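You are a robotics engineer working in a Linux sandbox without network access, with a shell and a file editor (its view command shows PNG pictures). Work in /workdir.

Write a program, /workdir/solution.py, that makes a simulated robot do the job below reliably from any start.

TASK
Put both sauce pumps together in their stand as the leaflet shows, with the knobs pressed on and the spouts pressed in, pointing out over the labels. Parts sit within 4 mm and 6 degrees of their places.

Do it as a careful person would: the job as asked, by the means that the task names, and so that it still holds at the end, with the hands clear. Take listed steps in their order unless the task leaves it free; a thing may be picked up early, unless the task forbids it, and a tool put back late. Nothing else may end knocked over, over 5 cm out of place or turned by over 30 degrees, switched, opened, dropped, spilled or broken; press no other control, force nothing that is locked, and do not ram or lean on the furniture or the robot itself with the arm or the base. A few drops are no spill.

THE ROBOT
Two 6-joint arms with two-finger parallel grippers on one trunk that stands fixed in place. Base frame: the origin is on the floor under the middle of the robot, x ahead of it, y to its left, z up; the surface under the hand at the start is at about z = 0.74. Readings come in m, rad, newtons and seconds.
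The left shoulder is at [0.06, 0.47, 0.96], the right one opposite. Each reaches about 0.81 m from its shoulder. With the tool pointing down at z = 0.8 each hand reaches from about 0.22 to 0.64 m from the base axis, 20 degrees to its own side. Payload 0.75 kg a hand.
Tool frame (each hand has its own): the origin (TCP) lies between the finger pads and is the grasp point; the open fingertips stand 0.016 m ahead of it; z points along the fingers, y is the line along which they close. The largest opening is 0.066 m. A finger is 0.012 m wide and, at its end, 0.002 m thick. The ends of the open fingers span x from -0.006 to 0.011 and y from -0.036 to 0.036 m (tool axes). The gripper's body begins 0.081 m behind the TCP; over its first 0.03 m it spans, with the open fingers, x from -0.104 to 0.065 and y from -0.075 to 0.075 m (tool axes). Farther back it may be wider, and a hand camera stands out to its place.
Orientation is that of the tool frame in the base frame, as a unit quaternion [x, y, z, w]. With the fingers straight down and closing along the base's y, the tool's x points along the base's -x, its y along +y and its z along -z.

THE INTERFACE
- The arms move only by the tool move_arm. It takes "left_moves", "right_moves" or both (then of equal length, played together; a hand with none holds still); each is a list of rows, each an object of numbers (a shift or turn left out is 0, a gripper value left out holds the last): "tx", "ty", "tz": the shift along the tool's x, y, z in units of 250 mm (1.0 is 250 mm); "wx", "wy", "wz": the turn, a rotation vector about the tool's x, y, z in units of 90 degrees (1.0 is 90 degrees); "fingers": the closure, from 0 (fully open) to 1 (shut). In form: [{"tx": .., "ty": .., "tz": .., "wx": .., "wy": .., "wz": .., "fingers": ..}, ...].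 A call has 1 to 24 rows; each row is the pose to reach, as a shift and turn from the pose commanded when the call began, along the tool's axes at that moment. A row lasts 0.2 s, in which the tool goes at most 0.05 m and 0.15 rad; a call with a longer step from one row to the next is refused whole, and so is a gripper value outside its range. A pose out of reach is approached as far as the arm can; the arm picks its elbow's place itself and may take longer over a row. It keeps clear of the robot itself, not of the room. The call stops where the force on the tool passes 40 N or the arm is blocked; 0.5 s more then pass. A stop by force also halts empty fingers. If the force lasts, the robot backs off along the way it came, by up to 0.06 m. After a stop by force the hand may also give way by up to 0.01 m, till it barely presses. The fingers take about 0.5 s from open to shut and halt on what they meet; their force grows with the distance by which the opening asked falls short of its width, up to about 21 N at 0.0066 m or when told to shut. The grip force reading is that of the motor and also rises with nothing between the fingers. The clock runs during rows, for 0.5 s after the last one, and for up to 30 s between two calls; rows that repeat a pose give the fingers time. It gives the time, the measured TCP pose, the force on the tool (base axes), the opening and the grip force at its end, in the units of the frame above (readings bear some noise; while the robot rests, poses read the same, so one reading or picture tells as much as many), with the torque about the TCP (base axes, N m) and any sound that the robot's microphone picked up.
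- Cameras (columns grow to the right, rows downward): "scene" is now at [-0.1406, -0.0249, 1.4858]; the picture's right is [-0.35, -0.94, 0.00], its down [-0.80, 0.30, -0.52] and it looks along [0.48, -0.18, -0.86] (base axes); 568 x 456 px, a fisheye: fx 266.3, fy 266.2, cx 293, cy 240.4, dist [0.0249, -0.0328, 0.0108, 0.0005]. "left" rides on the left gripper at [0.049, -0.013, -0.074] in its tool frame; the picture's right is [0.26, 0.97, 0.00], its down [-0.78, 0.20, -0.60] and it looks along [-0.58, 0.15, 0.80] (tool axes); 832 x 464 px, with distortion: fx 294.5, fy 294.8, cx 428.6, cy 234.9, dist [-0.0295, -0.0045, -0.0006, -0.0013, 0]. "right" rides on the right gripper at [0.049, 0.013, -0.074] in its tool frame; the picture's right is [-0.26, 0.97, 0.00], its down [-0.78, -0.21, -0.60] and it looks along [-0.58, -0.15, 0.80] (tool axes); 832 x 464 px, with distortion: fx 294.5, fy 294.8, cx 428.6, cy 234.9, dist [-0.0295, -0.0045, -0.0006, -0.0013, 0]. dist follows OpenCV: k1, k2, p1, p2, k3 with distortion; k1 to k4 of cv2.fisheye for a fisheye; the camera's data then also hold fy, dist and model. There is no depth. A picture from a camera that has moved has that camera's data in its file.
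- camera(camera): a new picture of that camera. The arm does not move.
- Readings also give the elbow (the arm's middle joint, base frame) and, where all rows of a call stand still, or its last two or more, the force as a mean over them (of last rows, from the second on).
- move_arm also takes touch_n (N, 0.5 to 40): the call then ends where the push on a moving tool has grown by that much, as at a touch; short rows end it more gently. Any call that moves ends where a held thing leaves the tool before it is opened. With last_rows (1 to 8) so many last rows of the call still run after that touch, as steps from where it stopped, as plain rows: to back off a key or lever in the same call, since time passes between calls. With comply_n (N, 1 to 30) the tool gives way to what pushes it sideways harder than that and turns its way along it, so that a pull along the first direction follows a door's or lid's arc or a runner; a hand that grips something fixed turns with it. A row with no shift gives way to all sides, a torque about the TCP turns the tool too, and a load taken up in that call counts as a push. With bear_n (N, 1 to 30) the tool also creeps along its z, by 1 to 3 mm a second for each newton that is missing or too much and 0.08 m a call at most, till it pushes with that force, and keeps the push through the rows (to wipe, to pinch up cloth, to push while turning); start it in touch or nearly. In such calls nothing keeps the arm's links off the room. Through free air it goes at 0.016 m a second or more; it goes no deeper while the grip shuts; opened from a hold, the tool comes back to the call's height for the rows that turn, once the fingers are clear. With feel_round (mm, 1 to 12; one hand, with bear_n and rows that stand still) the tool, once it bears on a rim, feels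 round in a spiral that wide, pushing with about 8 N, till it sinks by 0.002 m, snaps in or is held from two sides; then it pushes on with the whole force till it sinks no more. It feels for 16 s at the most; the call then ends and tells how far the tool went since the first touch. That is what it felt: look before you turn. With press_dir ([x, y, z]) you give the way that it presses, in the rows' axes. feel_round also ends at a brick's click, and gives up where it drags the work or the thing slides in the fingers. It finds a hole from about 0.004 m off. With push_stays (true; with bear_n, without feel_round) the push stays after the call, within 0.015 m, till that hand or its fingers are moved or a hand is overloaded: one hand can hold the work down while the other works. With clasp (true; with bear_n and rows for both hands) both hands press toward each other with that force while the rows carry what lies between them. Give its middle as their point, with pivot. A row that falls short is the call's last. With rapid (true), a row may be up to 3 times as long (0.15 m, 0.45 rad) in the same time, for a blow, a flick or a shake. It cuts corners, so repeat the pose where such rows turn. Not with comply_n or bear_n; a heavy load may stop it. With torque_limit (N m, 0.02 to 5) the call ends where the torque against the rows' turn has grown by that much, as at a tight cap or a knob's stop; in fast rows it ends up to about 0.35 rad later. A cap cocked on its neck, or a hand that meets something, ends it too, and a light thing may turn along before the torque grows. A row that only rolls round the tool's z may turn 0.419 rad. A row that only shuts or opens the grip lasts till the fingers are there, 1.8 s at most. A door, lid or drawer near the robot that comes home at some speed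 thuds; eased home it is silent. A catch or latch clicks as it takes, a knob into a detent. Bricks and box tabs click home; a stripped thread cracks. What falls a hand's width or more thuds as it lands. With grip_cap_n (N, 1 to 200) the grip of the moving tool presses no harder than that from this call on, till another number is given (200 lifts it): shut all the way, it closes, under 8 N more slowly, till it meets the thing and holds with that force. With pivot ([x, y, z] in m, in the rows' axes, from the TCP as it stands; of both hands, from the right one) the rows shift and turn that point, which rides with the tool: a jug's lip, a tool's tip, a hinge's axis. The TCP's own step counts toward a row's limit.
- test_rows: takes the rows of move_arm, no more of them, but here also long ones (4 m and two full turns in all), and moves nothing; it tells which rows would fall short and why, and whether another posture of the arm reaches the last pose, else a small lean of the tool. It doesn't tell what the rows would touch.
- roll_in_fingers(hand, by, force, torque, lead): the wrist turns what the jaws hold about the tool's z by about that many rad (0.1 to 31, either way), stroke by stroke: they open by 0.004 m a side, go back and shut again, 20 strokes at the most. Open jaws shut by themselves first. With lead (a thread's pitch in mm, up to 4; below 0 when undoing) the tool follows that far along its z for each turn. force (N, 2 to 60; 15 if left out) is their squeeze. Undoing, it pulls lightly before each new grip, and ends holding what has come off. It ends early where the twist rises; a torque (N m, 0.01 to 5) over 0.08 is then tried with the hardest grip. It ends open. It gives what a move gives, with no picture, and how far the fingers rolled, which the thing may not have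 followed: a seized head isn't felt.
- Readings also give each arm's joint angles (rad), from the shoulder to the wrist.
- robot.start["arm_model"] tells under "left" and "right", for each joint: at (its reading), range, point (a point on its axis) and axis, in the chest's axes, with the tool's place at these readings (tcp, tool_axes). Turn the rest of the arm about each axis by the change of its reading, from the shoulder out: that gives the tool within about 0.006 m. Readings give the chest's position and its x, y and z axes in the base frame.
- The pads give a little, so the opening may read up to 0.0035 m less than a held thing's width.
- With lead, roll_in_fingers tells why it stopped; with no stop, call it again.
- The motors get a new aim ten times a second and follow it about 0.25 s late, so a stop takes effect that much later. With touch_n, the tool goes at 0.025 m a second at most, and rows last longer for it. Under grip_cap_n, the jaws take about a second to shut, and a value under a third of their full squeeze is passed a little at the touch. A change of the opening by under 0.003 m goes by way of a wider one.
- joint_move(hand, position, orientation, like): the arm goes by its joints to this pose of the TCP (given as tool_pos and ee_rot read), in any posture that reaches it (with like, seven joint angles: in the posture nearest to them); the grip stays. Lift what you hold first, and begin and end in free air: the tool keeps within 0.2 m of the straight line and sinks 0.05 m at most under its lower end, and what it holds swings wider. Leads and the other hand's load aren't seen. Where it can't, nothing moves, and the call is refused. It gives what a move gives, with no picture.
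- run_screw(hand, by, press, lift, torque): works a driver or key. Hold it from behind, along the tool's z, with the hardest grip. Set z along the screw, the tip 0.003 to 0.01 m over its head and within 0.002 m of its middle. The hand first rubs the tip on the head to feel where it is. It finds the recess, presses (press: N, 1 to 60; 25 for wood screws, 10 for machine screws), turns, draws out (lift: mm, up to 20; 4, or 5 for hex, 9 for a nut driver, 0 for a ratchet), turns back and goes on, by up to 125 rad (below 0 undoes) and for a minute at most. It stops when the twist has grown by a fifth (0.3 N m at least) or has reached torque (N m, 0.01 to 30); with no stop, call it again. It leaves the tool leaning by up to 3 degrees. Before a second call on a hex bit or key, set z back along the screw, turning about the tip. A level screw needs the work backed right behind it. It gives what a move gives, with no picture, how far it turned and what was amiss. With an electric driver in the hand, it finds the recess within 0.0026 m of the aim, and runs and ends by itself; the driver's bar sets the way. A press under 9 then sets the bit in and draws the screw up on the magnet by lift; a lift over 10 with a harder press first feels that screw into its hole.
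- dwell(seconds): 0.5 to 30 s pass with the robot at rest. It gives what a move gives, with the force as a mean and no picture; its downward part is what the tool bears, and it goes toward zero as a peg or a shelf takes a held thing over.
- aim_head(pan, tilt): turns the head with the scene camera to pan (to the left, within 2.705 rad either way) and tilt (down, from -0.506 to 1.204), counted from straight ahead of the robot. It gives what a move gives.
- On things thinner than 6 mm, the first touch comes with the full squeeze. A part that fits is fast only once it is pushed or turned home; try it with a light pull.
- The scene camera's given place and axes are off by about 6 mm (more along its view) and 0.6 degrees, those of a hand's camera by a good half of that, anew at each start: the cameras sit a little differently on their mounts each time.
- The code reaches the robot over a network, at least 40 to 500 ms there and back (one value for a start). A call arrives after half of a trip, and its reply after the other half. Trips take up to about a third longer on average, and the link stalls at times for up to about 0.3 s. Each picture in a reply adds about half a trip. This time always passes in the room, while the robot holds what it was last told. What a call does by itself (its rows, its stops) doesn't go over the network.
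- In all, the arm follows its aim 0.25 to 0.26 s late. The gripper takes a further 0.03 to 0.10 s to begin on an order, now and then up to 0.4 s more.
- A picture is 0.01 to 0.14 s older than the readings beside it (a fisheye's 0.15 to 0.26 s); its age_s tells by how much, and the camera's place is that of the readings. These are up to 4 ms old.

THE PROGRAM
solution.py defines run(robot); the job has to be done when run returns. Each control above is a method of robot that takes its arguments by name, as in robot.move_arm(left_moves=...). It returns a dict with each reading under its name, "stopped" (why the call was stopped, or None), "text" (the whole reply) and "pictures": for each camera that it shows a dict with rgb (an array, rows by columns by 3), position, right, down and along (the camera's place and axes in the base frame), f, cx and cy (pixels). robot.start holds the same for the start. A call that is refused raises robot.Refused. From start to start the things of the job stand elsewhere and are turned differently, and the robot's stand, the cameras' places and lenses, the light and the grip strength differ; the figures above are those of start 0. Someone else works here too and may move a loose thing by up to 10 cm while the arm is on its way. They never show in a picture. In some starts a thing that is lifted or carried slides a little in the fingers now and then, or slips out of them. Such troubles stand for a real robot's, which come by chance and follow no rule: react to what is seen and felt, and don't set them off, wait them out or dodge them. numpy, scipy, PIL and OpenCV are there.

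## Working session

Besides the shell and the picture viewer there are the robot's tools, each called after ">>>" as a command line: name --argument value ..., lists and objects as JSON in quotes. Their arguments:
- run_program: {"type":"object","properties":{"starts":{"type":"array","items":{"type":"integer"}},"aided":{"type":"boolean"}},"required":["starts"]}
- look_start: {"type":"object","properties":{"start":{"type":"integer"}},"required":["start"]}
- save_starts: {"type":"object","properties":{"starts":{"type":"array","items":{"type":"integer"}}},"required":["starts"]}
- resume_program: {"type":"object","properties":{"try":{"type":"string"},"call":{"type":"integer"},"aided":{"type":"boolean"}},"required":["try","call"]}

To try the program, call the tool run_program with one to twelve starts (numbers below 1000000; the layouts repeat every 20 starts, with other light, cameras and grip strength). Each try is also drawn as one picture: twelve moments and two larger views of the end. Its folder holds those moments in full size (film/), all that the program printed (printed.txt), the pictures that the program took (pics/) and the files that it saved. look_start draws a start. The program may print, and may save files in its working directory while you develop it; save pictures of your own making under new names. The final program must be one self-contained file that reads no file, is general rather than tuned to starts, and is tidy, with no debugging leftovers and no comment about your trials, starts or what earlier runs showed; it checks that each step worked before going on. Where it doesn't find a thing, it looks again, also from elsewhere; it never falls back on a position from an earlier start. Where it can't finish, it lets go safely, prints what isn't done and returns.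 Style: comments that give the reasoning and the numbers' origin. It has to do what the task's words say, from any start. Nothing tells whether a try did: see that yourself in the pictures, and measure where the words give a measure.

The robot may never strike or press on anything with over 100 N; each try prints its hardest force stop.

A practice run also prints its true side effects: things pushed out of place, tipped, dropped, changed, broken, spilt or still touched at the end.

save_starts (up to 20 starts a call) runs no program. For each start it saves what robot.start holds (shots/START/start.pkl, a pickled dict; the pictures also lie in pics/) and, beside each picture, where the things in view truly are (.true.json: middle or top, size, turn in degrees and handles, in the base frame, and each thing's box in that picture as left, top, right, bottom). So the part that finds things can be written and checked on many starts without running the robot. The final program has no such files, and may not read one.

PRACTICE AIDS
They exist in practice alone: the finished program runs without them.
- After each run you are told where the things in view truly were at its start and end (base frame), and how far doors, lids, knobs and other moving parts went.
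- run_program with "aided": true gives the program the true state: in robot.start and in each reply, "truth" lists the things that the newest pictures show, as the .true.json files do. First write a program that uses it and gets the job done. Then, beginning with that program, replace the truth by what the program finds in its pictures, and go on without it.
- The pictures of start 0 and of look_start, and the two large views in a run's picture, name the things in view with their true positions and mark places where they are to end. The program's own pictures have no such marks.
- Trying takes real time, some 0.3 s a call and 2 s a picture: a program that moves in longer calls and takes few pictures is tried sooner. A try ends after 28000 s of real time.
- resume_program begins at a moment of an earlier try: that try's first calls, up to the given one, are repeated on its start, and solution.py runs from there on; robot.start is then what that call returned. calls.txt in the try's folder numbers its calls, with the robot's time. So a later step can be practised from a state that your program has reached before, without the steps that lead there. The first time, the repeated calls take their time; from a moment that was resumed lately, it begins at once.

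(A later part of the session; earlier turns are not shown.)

```bash
cd /workdir; cat dev/e_arm.py dev/g_plan.py
```

```text
# ---------------------------------------------------------------------------
# The arms. Joints: waist, shoulder, elbow, forearm roll, wrist, hand roll.
# ---------------------------------------------------------------------------

OPEN = 0.066
STIFFNESS = np.array([65.0, 265.0, 230.0, 68.0, 100.0, 8.0])  # N m / rad, from the force readings


class Trouble(Exception):
    """A step did not go as meant."""


class NoWay(Trouble):
    """A place that a hand cannot get to."""


class Missing(Trouble):
    """A thing is not where it was taken to be."""

    def __init__(self, thing):
        super().__init__(f"the {thing.name} is not where it was")
        self.thing = thing


def droop(q):
    """How far (rad) the joints' commands must lead them to bear the arm's own weight.

    The figures here and in `play` are fitted to commands and readings of moves in free air."""
    upper, fore, hand = np.sin(np.cumsum(q[[1, 2, 4]]))
    return np.array([0, -5.2 - 17.2 * upper - 5.5 * fore, -0.9 - 8 * fore, 6.9 * np.sin(q[3]), -3.5 * hand, 0]) * 1e-3


def play(q):
    """How far (rad) a command must lead beyond the droop, either way, to overcome the friction."""
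    return np.array([2.55, 6.9 + 12.2 * np.sin(q[1]), 6.3, 2.0, 2.7, 2.5]) * 1e-3


def tool_axes(azimuth, lean):
    """Fingers down, then leaning to point along the azimuth, closing level across it."""
    return turn(UP * azimuth) @ turn([0, -lean, 0]) @ np.diag([-1.0, 1.0, -1.0])


def camera_pose(picture):
    u, _, vt = np.linalg.svd(np.transpose([picture["right"], picture["down"], picture["along"]]))
    return pose(picture["position"], u @ vt)


class Arm:
    """One arm: where its tool truly is, and moves that allow for friction and offsets."""

    def __init__(self, robot, side):
        self.robot, self.side, self.partner = robot, side, None
        self.outward = 1 if side == "left" else -1
        model = robot.start["arm_model"][side]
        points = np.array(model["point"] + [model["tcp"]])[[1, 3, 5, 7]]
        self.shoulder = points[0] + robot.start["chest position"]
        self.links = np.linalg.norm(np.diff(points, axis=0), axis=1)
        self.tool = Thing(side + " hand", body_mesh())
        self.tips, self.stubs = zip(*[[Thing("finger", mesh, parent=self.tool) for mesh in finger_meshes(sign)]
                                      for sign in (1, -1)])
        self.offsets = np.zeros(9)  # of the joints' zeros, and of the shoulder's place
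        self.rest = np.zeros(6)  # what the offsets left unexplained in the last picture
        self.sightings = []
        self.opening, self.held, self.width, self.snapped = OPEN, None, 0.0, False
        self.read(robot.start)
        self.command, self.adrift = self.q, True  # adrift: the pose that rows count from is not known
        self.mount = inv(self.tool.T) @ camera_pose(robot.start["pictures"][side])
        self.camera = Thing(side + " camera", None, self.mount, self.tool)

    def forward(self, q):
        """The tool's pose and Jacobian at the joint angles q."""
        T, frames = pose(self.shoulder), []
        for angle, axis, length in zip(q, (2, 1, 1, 2, 1, 2), (0, *self.links[:2], 0, 0, self.links[2])):
            frames.append((T[:3, 3], T[:3, axis]))
            axes = turn(np.eye(3)[axis] * angle)
            T = T @ pose(axes[:, 2] * length, axes)
        places, axes = map(np.array, zip(*frames))
        return T, np.c_[np.cross(axes, T[:3, 3] - places), axes].T

    def wrist(self, T):
        return T[:3, 3] - self.links[2] * T[:3, 2]

    def inverse(self, T):
        """Joint angles for a pose, elbow up; beyond reach, those of the straight arm."""
        w = self.wrist(T) - self.shoulder
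        upper, fore = self.links[:2]
        elbow = np.arccos(np.clip((w @ w - upper ** 2 - fore ** 2) / (2 * upper * fore), -1, 1))
        waist = np.arctan2(w[1], w[0])
        shoulder = np.arctan2(norm(w[:2]), w[2]) - np.arctan2(fore * np.sin(elbow), upper + fore * np.cos(elbow))
        M = (turn(UP * waist) @ turn([0, shoulder + elbow, 0])).T @ T[:3, :3]
        return np.array([waist, shoulder, elbow, np.arctan2(M[1, 2], M[0, 2]),
                         np.arccos(np.clip(M[2, 2], -1, 1)), np.arctan2(M[2, 1], -M[2, 0])])

    def ease(self, T):
        """Smallest margin (rad) to a straight or folded elbow, a straight wrist and the joints' stops."""
        q = self.joints_for(T)
        return min(q[2] - 0.42, 2.5 - q[2], 1.35 - q[1], q[4] - 0.3, 2.1 - q[4], 1.5 - abs(q[3]), 2.8 - abs(q[5]))

    def within_reach(self, T):
        """The pose, drawn toward the shoulder if the wrist would be over 0.585 m from it."""
        w = self.wrist(T) - self.shoulder - self.offsets[6:]
        excess = norm(w[:2]) - np.sqrt(0.585 ** 2 - w[2] ** 2)
        return shifted(T, -unit(w * [1, 1, 0]) * max(excess, 0))

    def modelled(self, q):
        T, J = self.forward(q + self.offsets[:6])
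        return shifted(T, self.offsets[6:]), J

    def joints_for(self, T):
        return self.inverse(shifted(T, -self.offsets[6:])) - self.offsets[:6]

    def read(self, reply):
        self.reply = reply
        axes = Rotation.from_quat(reply[self.side + "_ee_rot"]).as_matrix()
        self.q = self.inverse(pose(reply[self.side + "_tool_pos"], axes))
        self.gap = reply[self.side + "_finger_gap"]
        self.snapped |= "snap" in str(reply.get("heard"))
        self.tool.T = nudged(self.modelled(self.q)[0], self.rest)
        for tip, stub, sign in zip(self.tips, self.stubs, (1, -1)):
            tip.local = stub.local = pose((0, sign * self.gap / 2, 0))

    def learn(self, sightings=None):
        """Fit the offsets to all poses that pictures have shown, the present one last."""
        others = [(q, T) for q, T in self.sightings if norm(q - self.q) > 0.15]
        self.sightings = sightings or others + [(self.q, self.tool.T)]
        # The offsets explain a pose to about 1.5 mm and 0.4 degrees.
        weight = 1 / spread(1.5, 1.5, 0.4, 0.4)
        prior = 1 / np.array([0.03] * 3 + [0.07] * 3 + [0.015, 0.015, 0.004])
        for _ in range(2):
            rows, errors = [np.diag(prior)], [-prior * self.offsets]
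            for q, seen in self.sightings:
                T, J = self.modelled(q)
                rows.append(np.c_[J, np.eye(6, 3)] * weight[:, None])
                errors.append(twist_between(T, seen) * weight)
            self.offsets += np.linalg.lstsq(np.vstack(rows), np.concatenate(errors), rcond=None)[0]
        q, seen = self.sightings[-1]
        self.rest = twist_between(self.modelled(q)[0], seen)
        self.read(self.reply)

    def take_in(self, reply):
        """Read a move's reply. A stop, or a row that falls short, leaves a commanded pose that no reading tells."""
        for arm in (self, self.partner):
            arm.read(reply)
            if reply["stopped"] or f"{arm.side} hand out of reach" in reply["text"]:
                arm.command, arm.adrift = arm.q + droop(arm.q), True

    def set_joints(self, q):
        """Go by the joints. Unlike rows, this names the commanded pose outright."""
        command = q + droop(q)
        T = self.forward(command)[0]
        reply = self.robot.joint_move(hand=self.side, position=T[:3, 3].tolist(),
                                      orientation=Rotation.from_matrix(T[:3, :3]).as_quat().tolist(),
                                      like=list(self.reply[self.side + "_joint angles"]))
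        self.command, self.adrift = command, False
        self.take_in(reply)

    def jump(self, T):
        """Go to a pose from any posture."""
        self.rest = np.zeros(6)
        self.set_joints(self.joints_for(T))

    def between(self, A, B, share):
        """A pose on the way from A to B; the wrist goes straight, and so stays within reach."""
        axes = turn(twist_between(A, B)[3:] * share) @ A[:3, :3]
        return pose(self.wrist(A) * (1 - share) + self.wrist(B) * share + self.links[2] * axes[:, 2], axes)

    def move(self, *goals, step=0.03):
        """Take the tool through the goals, at most `step` a row and slower toward the end."""
        poses = [self.tool.T]
        for goal in goals:
            start, way = poses[-1], twist_between(poses[-1], goal)
            count = int(max(norm(way[:3]) / step, norm(way[3:]) / 0.11)) + 1
            shares = np.arange(1, count + 1) / count
            if goal is goals[-1] and norm(way[:3]) > 0.01 * count:
                shares = np.r_[shares[:-1], 1 - 0.4 / count, 1 - 0.1 / count, 1]
            poses += [self.between(start, goal, share) for share in shares]
        # What a picture showed beyond the offsets holds only near the place where it was taken.
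        rests = [self.rest * np.exp(-(norm(twist_between(poses[0], T) * [1, 1, 1, 0.2, 0.2, 0.2]) / 0.15) ** 2)
                 for T in poses[1:]]
        path = [self.joints_for(nudged(T, -rest)) for T, rest in zip(poses[1:], rests)]
        self.rest = rests[-1]
        self.follow(path)

    def lead(self):
        """How far the commands now lead the joints, beyond the droop."""
        return self.command - droop(self.q) - self.q

    def follow(self, path):
        """Take the joints along a path, each aim leading by the play in its joint's direction."""
        at, lead, aims = self.q, np.zeros(6), []
        for q in path:
            # Each call's aim is about 1 mrad off at random; a joint with less to go is left to its friction.
            moving = np.abs(q - at) > 1e-3
            lead = np.where(moving, np.sign(q - at) * play(q), lead)
            if not aims and (np.abs(lead - self.lead()) > play(q)).any():
                aims.append(at + 0.7 * lead)  # all joints then set off together
            at = np.where(moving, q, at)
            aims.append(at + lead)
        self.aim(aims + aims[-1:])

    def calls(self, commands):
        """The rows that give these commands, 24 to a call; a step too long for one row gets several."""
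        poses = [self.forward(self.command)[0]]
        for command in commands:
            A, way = poses[-1], twist_between(poses[-1], self.forward(command)[0])
            count = int(max(norm(way[:3]) / 0.048, norm(way[3:]) / 0.145)) + 1
            poses += [nudged(A, way * (k + 1) / count) for k in range(count)]
        for first in range(0, len(poses) - 1, 24):
            steps = [twist_between(np.eye(4), inv(poses[first]) @ T) for T in poses[first + 1:first + 25]]
            yield [dict(zip(("tx", "ty", "tz", "wx", "wy", "wz"), (step / np.repeat([0.25, np.pi / 2], 3)).tolist()),
                        fingers=1 - self.opening / OPEN) for step in steps]

    def aim(self, aims, partner_aims=()):
        """Give the motors these aims in turn; the other arm may get as many, if all steps are short."""
        plans = {arm: [q + droop(q) for q in qs] for arm, qs in ((self, aims), (self.partner, partner_aims)) if qs}
        for arm in plans:
            if arm.adrift:
                with contextlib.suppress(self.robot.Refused):
                    arm.set_joints(arm.q)
                note('  anchored', arm.side, not arm.adrift)  # dev
        for call in zip(*[arm.calls(commands) for arm, commands in plans.items()]):
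            reply = self.robot.move_arm(**{arm.side + "_moves": rows for arm, rows in zip(plans, call)})
            self.take_in(reply)
            if reply["stopped"]:
                self.check_load()
                raise Trouble(reply["stopped"])
        for arm, commands in plans.items():
            arm.command = commands[-1]
        self.check_load()

    def check_load(self):
        """The fingers shut further if a part has slipped out."""
        part = self.held
        if part is not None and self.gap < min(4 * MM, self.width - 3.5 * MM):  # the pads give by up to 3.5 mm
            self.held = None
            part.rest_on(None)
            raise Missing(part)

    def reach(self, goal, aside, height):
        """Move down to the goal, and again if the readings show the tool beyond these bounds of it."""
        for _ in range(4):
            self.move(goal, step=0.015)
            off = self.tool.at - goal[:3, 3]
            note('      reach', off * 1000)  # dev
            if norm(off[:2]) < aside and abs(off[2]) < height or off[2] > 7 * MM:
                break
        if norm(off) > 7 * MM:
            raise Trouble(f"something is in the {self.side} hand's way")

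    def lower(self, goal, step):
        """Go to the goal, downward step by step; stop where something holds the hand up."""
        height = self.tool.at[2] - goal[2, 3]
        for rise in np.linspace(height, 0, max(1, int(height / step + 0.75)) + 1)[1:]:
            self.move(shifted(goal, UP * rise), step=0.01)
            note('  down', round(rise * 1000, 1), (self.tool.at - goal[:3, 3]) * 1000, self.force())  # dev
            # The arm gives by about a millimetre for each newton.
            if self.tool.at[2] - goal[2, 3] - rise > 4 * MM and self.force()[2] > 3:
                break

    def lift(self, height):
        self.move(self.within_reach(shifted(self.tool.T, UP * height)))

    def relax(self):
        """Stop pushing."""
        self.aim([self.q + 0.4 * self.lead(), self.q, self.q])

    def lead_for(self, force, way=None):
        """The lead with which the tool pushes with a force while it stands or moves some way."""
        J = self.modelled(self.q)[1]
        torque = J[:3].T @ force
        turning = torque / 0.3 if way is None else np.linalg.solve(J, way) / 0.003
        return torque / STIFFNESS + play(self.q) * np.tanh(turning)

    def ramp(self, goal, lead):
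        """Aims that go gradually to a pose with a lead, to move something heavy without a jolt."""
        # From a lead of 0.13 rad at the waist, the arm counts as blocked.
        end = self.joints_for(nudged(goal, -self.rest)) + np.r_[np.clip(lead[0], -0.1, 0.1), lead[1:]]
        return [*np.linspace(self.q + self.lead(), end, 5)[1:], end]

    def force(self):
        return np.array(self.reply.get(self.side + "_mean force", self.reply[self.side + "_ft_force"]))

    def fingers(self, opening):
        self.opening = float(np.clip(opening, 0, OPEN))
        self.aim([self.q] * 2)

    def view(self):
        return View(self.robot.camera(camera=self.side)["pictures"][self.side], self.camera)

    def leave_behind(self, view):
        """Give a picture a hand of its own, which stays where it was taken; return that hand."""
        tool = Thing("tool", None, self.tool.T)
        view.camera = Thing("camera", None, self.camera.local, tool)
        view.hand = [Thing("finger", finger.mesh, finger.local, tool) for finger in self.tips + self.stubs]
        return tool


# ---------------------------------------------------------------------------
# Planning: grasps and ways that are within reach and clear of everything.
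# ---------------------------------------------------------------------------

PAD = np.array([4, 0, 9]) * MM  # the middle of the patch near the fingertips that grips
CORNERS = np.array([[-1, 0, 16], [9, 0, 16]]) * MM  # of the fingertips
APPROACH, PARTING = 14 * MM, 8 * MM  # how much wider than a part the fingers open to take it and to let it go

# hold: the tool's pose in the frame of the thing that it takes; width: that thing's between the pads.
Plan = namedtuple("Plan", "arm hold width goal")


def grasp_pose(point, azimuth, lean):
    axes = tool_axes(azimuth, lean)
    return pose(point - axes @ PAD, axes)


def backed(T, distance):
    """A pose on the line of approach, which runs between the fingers' line and the vertical."""
    return shifted(T, unit(UP - T[:3, 2]) * distance)


def span(A, B):
    """About how far the farthest part of a hand goes between two poses."""
    return norm(twist_between(A, B) * [1, 1, 1, 0.15, 0.15, 0.15])


def resting(part, point, attitudes, step):
    """A part's poses with its middle over a point that it rests on, in each attitude every `step` degrees."""
    poses = []
    for axes in attitudes:
        low = (part.mesh.corners @ axes[2]).min()
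        for yaw in np.arange(0, 360, step) * DEG:
            turned = turn(UP * yaw) @ axes
            poses.append(pose([*(point - turned @ part.mesh.middle)[:2], point[2] - low], turned))
    return poses


def outline(arm, T, opening, load=None):
    """Points on a hand at the pose T and on what it carries, and the margin that each needs."""
    # The coarse parts of the hand get a margin for their points' spacing and their rough shapes.
    pieces = [(apply(T, arm.tool.mesh.cloud), 9 * MM)]
    for tip, stub, sign in zip(arm.tips, arm.stubs, (1, -1)):
        finger = T @ pose((0, sign * opening / 2, 0))
        pieces += [(apply(finger, tip.mesh.cloud), 0), (apply(finger, stub.mesh.cloud), 3 * MM)]
    if load is not None:
        pieces.append((apply(T @ inv(arm.tool.T) @ load.T, load.mesh.cloud[::len(load.mesh.cloud) // 700 + 1]), 1 * MM))
    return np.concatenate([p for p, _ in pieces]), np.concatenate([np.full(len(p), m) for p, m in pieces])


class Room:
    """All that one hand has to keep clear of, as points.

    The other hand counts where it is, or else at the poses given for it."""

    def __init__(self, bench, arm, other_poses=None):
        self.arm, other = arm, arm.partner
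        points = [apply(t.T, t.mesh.cloud) for t in bench.fixtures() if not t.rides_on(arm.tool)]
        points += [outline(other, T, other.gap)[0] for T in ([other.tool.T] if other_poses is None else other_poses)]
        self.tree = cKDTree(np.concatenate(points), balanced_tree=False, compact_nodes=False)
        # The leaflet, 0.43 m wide, stands in the middle, just behind the trays.
        x, y, _ = np.transpose([tray.at for tray in bench.trays.values()])
        self.back, self.middle = x.max() + 0.19, y.mean()

    def clearance(self, T, opening, load=None, most=0.016):
        """Least distance from the hand at T, and from what it carries, up to `most`."""
        points, margins = outline(self.arm, T, opening, load)
        gaps = np.minimum(self.tree.query(points, distance_upper_bound=most + 9 * MM)[0], points[:, 2] - TABLE)
        gaps = np.minimum(gaps, np.where(np.abs(points[:, 1] - self.middle) < 0.25, self.back - points[:, 0], 1))
        # The robot keeps its hands off the platform that carries its arms; test_rows tells these bounds.
        gaps = np.minimum(gaps, np.maximum(points[:, 0] - 0.175, points[:, 2] - 0.835))
        return min((gaps - margins).min(), most)

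    def route(self, goal, margin):
        """The lowest way to the goal, up, across and down, that keeps a margin but for its ends."""
        arm, start = self.arm, self.arm.tool.T
        ends = [(T[:3, 3], self.clearance(T, arm.gap, arm.held) - 1.5 * MM) for T in (start, goal)]
        if ends[1][1] < 0:
            return None

        def clear(T):
            need = min(margin, *[gap + 0.1 * norm(T[:3, 3] - at) for at, gap in ends])
            return arm.ease(T) > -0.15 and self.clearance(T, arm.gap, arm.held) > need

        def raised(T, height, outward):
            return arm.within_reach(shifted(T, [0, outward * arm.outward, height - T[2, 3]]))

        top = max(start[2, 3], goal[2, 3])
        heights = np.arange(top, max(top, 1.0) + 0.08, 0.025)
        # To get round the other hand, the way may bend toward the arm's own side.
        arches = [[raised(T, height, outward) for T in (start, goal)] for outward in (0, 0.05) for height in heights]
        # Where the tool's shortest turn leads the wrist past its limits, the joints' halfway angles do not.
        detours = [[A, arm.modelled((arm.joints_for(A) + arm.joints_for(B)) / 2)[0], B] for A, B in arches]
        for vias in [[], *arches, *detours]:
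            poses = [arm.between(A, B, share) for A, B in zip([start, *vias], [*vias, goal])
                     for share in np.linspace(0, 1, int(span(A, B) / 0.012) + 2)]
            if all(map(clear, poses[2::4] + poses[::4] + poses[1::2])):  # a few all along the way first
                return [*vias, goal]
        return None


def best_of(options, enough):
    """The cheapest of (cost, clearance, choice) options; room short of `enough` adds to the cost.

    `clearance` is a function, called only for options that can still win."""
    least, best = np.inf, None
    for cost, clearance, choice in sorted(options, key=lambda option: option[0]):
        if cost >= least:
            break
        room = clearance()
        total = cost + 1.5 * max(0, 1 - room / enough) ** 2
        if room > 2 * MM and total < least:
            least, best = total, choice
    return least, best


def strain(arm, poses):
    """Cost of nearing the arm's limits at any of the poses; infinite beyond them."""
    ease = min(map(arm.ease, poses))
    return np.inf if ease < 0 else max(0, 0.3 - ease)


def holds(part, grips):
    """The tool's poses in a part's frame for these grips, from above, each with the width between the pads."""
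    if part.upright():
        return [(grasp_pose(point, azimuth, lean), width) for point, width, azimuths in grips
                for azimuth in azimuths for lean in np.arange(0, 51, 5) * DEG]
    floor, found = apply(part.T, part.mesh.corners)[:, 2].min(), []
    for point, width, azimuths in grips:
        for T in (part.T @ grasp_pose(point, azimuth, lean)
                  for azimuth in azimuths for lean in np.arange(-180, 180, 7.5) * DEG):
            if abs(T[2, 1]) < np.sin(35 * DEG) and tilt_of(T) > 110 * DEG:
                # The open fingertips stay 1.5 mm above what the part lies on; the pads have 5 mm to spare.
                lowest = apply(T, CORNERS)[:, 2].min() - abs(T[2, 1]) * (width + APPROACH) / 2
                upward = unit(UP - T[:3, 1] * T[2, 1])
                rise = max(0, floor + 1.5 * MM - lowest) / upward[2]
                if rise < 5 * MM:
                    found.append((inv(part.T) @ shifted(T, upward * rise), width))
    return found


def remembered(function):
    """Many plans lead to the same pose of the tool, which is then worked out only once."""
    known = {}

    def recall(T, value):
        key = (T.round(5) + 0.0).tobytes(), value
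        if key not in known:
            known[key] = function(T, value)
        return known[key]
    return recall


def awkwardness(arm, T, rise):
    """Cost of coming down to a pose. Upright and unrolled, the hand's camera has the best view."""
    lean = np.pi - tilt_of(T)
    if lean > 70 * DEG:  # the forearm would come down among the parts
        return np.inf
    return 2 * strain(arm, [T, shifted(T, UP * rise)]) + 0.5 * lean + 0.15 * abs(arm.inverse(T)[5])


def moves(bench, part, grips, goals, rise):
    """The options for taking a part by one of some grips to one of the (cost, pose) goals.

    The part has to come down to its goal from `rise` above it."""
    holder, options = bench.holder(part), []
    # The fingertips may come close to the table beside a part that lies.
    spared = UP * 3.5 * MM * (not part.upright())
    choices = [(inv(part.T) @ holder.tool.T, holder.width)] if holder else holds(part, grips)
    for arm in [holder] if holder else bench.arms.values():
        room = Room(bench, arm, other_poses=[])
        gap = remembered(lambda T, wide, room=room: min(room.clearance(shifted(T, UP * h), min(wide, OPEN))
                                                        for h in (0, 0.02)))
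        cost = remembered(lambda T, height, arm=arm: awkwardness(arm, T, height))
        for hold, width in choices:
            T = part.T @ hold
            # Fingers that close askew roll the part, and one held far from its middle may swing.
            first = 0 if holder else cost(T, 0.05) + abs(T[2, 1]) + 5 * norm(apply(hold, PAD) - part.mesh.middle)
            pick = 1 if holder or first == np.inf else gap(shifted(T, spared), width + APPROACH)
            for extra, goal in goals if first < np.inf and pick > 2 * MM else []:
                options.append((first + extra + cost(goal @ hold, rise),
                                lambda end=goal @ hold, wide=width + PARTING, pick=pick, gap=gap: min(pick, gap(end, wide)),
                                Plan(arm, hold, width, goal)))
    return [option for option in options if option[0] < np.inf]


def plan_fitting(bench, part):
    """Plan the way to where a part is let go in its seat; it may be turned as far as it looks alike.

    A part that has fallen over is first stood up, if it can stand."""
    facts = part.facts
    if facts.stands and not (part.upright() or bench.holder(part)):
        return None
    goals = [(0, part.base.T @ part.seat @ pose(UP * facts.drop, yaw=spin))
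             for spin in np.arange(0, 360, 360 / (facts.turns or 24)) * DEG]
    rise = part.gates[0].rise() + 0.03 - facts.drop
    return best_of(moves(bench, part, facts.grips[:1], goals, rise), 5 * MM)[1]


def spare_spots(bench):
    """Places on the free strip of table, 65 mm in front of the trays."""
    return [apply(tray.T, [-0.23, y, -4 * MM]) for tray in bench.trays.values() for y in (0, -0.07, 0.07)]


def spare_moves(bench, part, attitudes):
    """The options for putting a part on the free strip."""
    goals = [(0, T) for spot in spare_spots(bench) for T in resting(part, spot + UP * 3.5 * MM, attitudes, 15)]
    return moves(bench, part, part.facts.grips, goals, 0.04)


def plan_standing(bench, part):
    return best_of(spare_moves(bench, part, part.facts.stands), 5 * MM)[1]


def plan_laying(bench, part):
    """Plan to lay a part on the free strip, if possible so that a hand can then bring it upright."""
    options, plans = spare_moves(bench, part, part.facts.lies), []
    # What would come next is planned on a copy of the bench, with a copy of the part.
    later, twin = copy.copy(bench), copy.copy(part)
    later.parts, twin.parent = bench.parts | {(part.kind, part.side): twin}, None
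    while len(plans) < 25 and (plan := best_of(options, 5 * MM)[1]):
        plans.append(plan)
        twin.local = shifted(plan.goal, -UP * 3.5 * MM)
        if plan_fitting(later, twin) or plan_standing(later, twin):
            break
        telling = slice(0 if part.facts.turns else 2, 3)  # of a round part's axes, only its own
        options = [option for option in options if norm((option[2].goal - plan.goal)[:3, telling]) > 0.4]
    return plans[-1] if plans else None


def plan_pull(bench, goal):
    """Plan a pinch of the stand's wall between the wells, to draw it to a goal.

    The fingers may close up to 30 degrees askew; they then turn the stand square to themselves.
    Where that wall is hard to reach, the stand is first drawn 7 cm nearer by its front wall."""
    stand, options = bench.stand, []
    walls = [(5 * abs(x), [x, 0, 0.038], 0, 42 * MM, goal) for x in (-0.02, 0, 0.02)]
    walls += [(1.2, [-0.054, 0.035 * side, 0.04], -side * np.pi / 2, 16 * MM, shifted(stand.T, [-0.07, 0, 0]))
              for side in (-1, 1)]
    for arm in bench.idle():
        room = Room(bench, arm, other_poses=[])
        for extra, point, azimuth, width, end in walls:
            for skew, lean in grid((30 * DEG, 9.99 * DEG), (30 * DEG, 4.99 * DEG)) + [0, 30 * DEG]:
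                hold = grasp_pose(np.array(point), azimuth + skew, lean)
                T = stand.T @ hold
                options.append((extra + lean + 3 * abs(skew) + 2 * strain(arm, [T, shifted(T, UP * 0.04)]),
                                lambda T=T, room=room, width=width: room.clearance(T, width + 0.024),
                                Plan(arm, hold, width, end)))
    plan = best_of(options, 7 * MM)[1]
    if plan is None:
        raise Trouble("no hand can take hold of the stand")
    return plan


def plan_watch(bench, arm, point, slope, distance, other_poses=None):
    """The cost and the pose of a hand whose camera sees a point from a slope, clear of the other hand."""
    room, options = Room(bench, arm, other_poses), []
    toward = np.arctan2(*(point - arm.shoulder)[1::-1])
    for aside, lean, farther in grid((180 * DEG, 11.99 * DEG), (5 * DEG, 4.99 * DEG), (0.06, 0.0149)):
        # The point lies best between the fingers, 22 degrees off their line.
        axes = tool_axes(toward + aside, 68 * DEG - slope + lean)
        camera = point + turn(UP * (toward + aside)) @ [-np.cos(slope), 0, np.sin(slope)] * (distance + farther)
        T = pose(camera - axes @ arm.camera.local[:3, 3], axes)
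        options.append((5 * farther + 0.2 * abs(aside) + span(arm.tool.T, T) + strain(arm, [T]),
                        lambda T=T: room.clearance(T, OPEN, most=0.04) - 0.015, T))
    return best_of(options, 0.025)
```

```bash
cd /workdir; export OMP_NUM_THREADS=1; (timeout 550 python /tmp/dry2.py all 0 1 2 3 4 5 6 7 8 9 > /tmp/dryA.txt 2>&1 &) ; timeout 550 python /tmp/dry2.py all 10 11 12 13 14 15 16 17 18 19 > /tmp/dryB.txt 2>&1; sleep 5; cat /tmp/dryA.txt /tmp/dryB.txt | grep -v " plan " | cut -c1-150
```

```text
0 [ 0.53 -0.06] -16 [ 0.4  -0.05  0.74]
pushed [ 17.  -0.   0.   0.   0. -16.]
18 [0.05 0.25]
22s
1 [ 0.55 -0.05] 5 [ 0.4  -0.06  0.74]
pushed [15. -0.  0.  0.  0.  5.]
22 [0.05 0.21]
22s
2 [ 0.56 -0.05] 11 [ 0.4  -0.06  0.74]
pushed [15. -0.  0.  0.  0. 11.]
24 [0.05 0.09]
24s
3 [ 0.53 -0.06] 15 [ 0.4  -0.06  0.74]
pushed [15.  0.  0.  0.  0. 15.]
20 [0.05 0.25]
24s
4 [ 0.57 -0.05] -29 [ 0.4  -0.05  0.74]
pushed [ 15.  -0.   0.   0.   0. -20.]
26 [-0.05  0.04]
24s
5 [ 0.59 -0.04] 12 [ 0.4  -0.04  0.74]
pushed [15.  0.  0.  0.  0. 12.]
30 [0.05 0.25]
24s
6 [ 0.57 -0.06] -8 [ 0.4  -0.05  0.74]
pushed [16.  0.  0.  0.  0. -8.]
26 [0.05 0.23]
24s
7 [ 0.6  -0.04] -1 [ 0.4  -0.04  0.74]
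pushed [15. -0.  0.  0.  0. -1.]
32 [0.05 0.18]
25s
8 [ 0.51 -0.03] -3 [ 0.4  -0.04  0.74]
pushed [15. -0.  0.  0.  0. -3.]
16 [0.05 0.11]
23s
9 [ 0.57 -0.04] 13 [ 0.4  -0.06  0.74]
pushed [16.  0.  0.  0.  0. 13.]
26 [0.05 0.17]
23s
10 [ 0.5  -0.04] -5 [ 0.4  -0.03  0.74]
pushed [15. -0.  0.  0.  0. -5.]
14 [0.05 0.09]
21s
11 [ 0.52 -0.07] 13 [ 0.4  -0.04  0.74]
pushed [19. -0.  0.  0.  0. 13.]
16 [0.05 0.24]
22s
12 [ 0.51 -0.06] -17 [ 0.4  -0.06  0.74]
pushed [ 18.  -0.   0.   0.   0. -17.]
16 [0.05 0.25]
23s
13 [ 0.61 -0.06] -3 [ 0.4  -0.06  0.74]
pushed [15. -0.  0.  0.  0. -3.]
32 [0.05 0.18]
24s
14 [ 0.52 -0.05] -24 [ 0.4  -0.05  0.74]
pushed [ 15.   0.   0.   0.   0. -20.]
18 [0.04 0.09]
23s
15 [ 0.58 -0.06] -14 [ 0.4  -0.05  0.74]
pushed [ 15.  -0.   0.   0.   0. -14.]
28 [0.05 0.25]
24s
16 [ 0.54 -0.06] 13 [ 0.4  -0.05  0.74]
pushed [18. -0.  0.  0.  0. 13.]
20 [0.05 0.25]
24s
17 [ 0.52 -0.05] 21 [ 0.4  -0.05  0.74]
pushed [15.  0.  0.  0.  0. 20.]
18 [0.03 0.14]
23s
18 [ 0.6  -0.05] -22 [ 0.4  -0.05  0.74]
pushed [ 17.   0.   0.   0.   0. -20.]
30 [0.07 0.21]
23s
19 [ 0.61 -0.04] 16 [ 0.4  -0.05  0.74]
pushed [15. -0.  0.  0.  0. 16.]
32 [0.05 0.25]
24s
```

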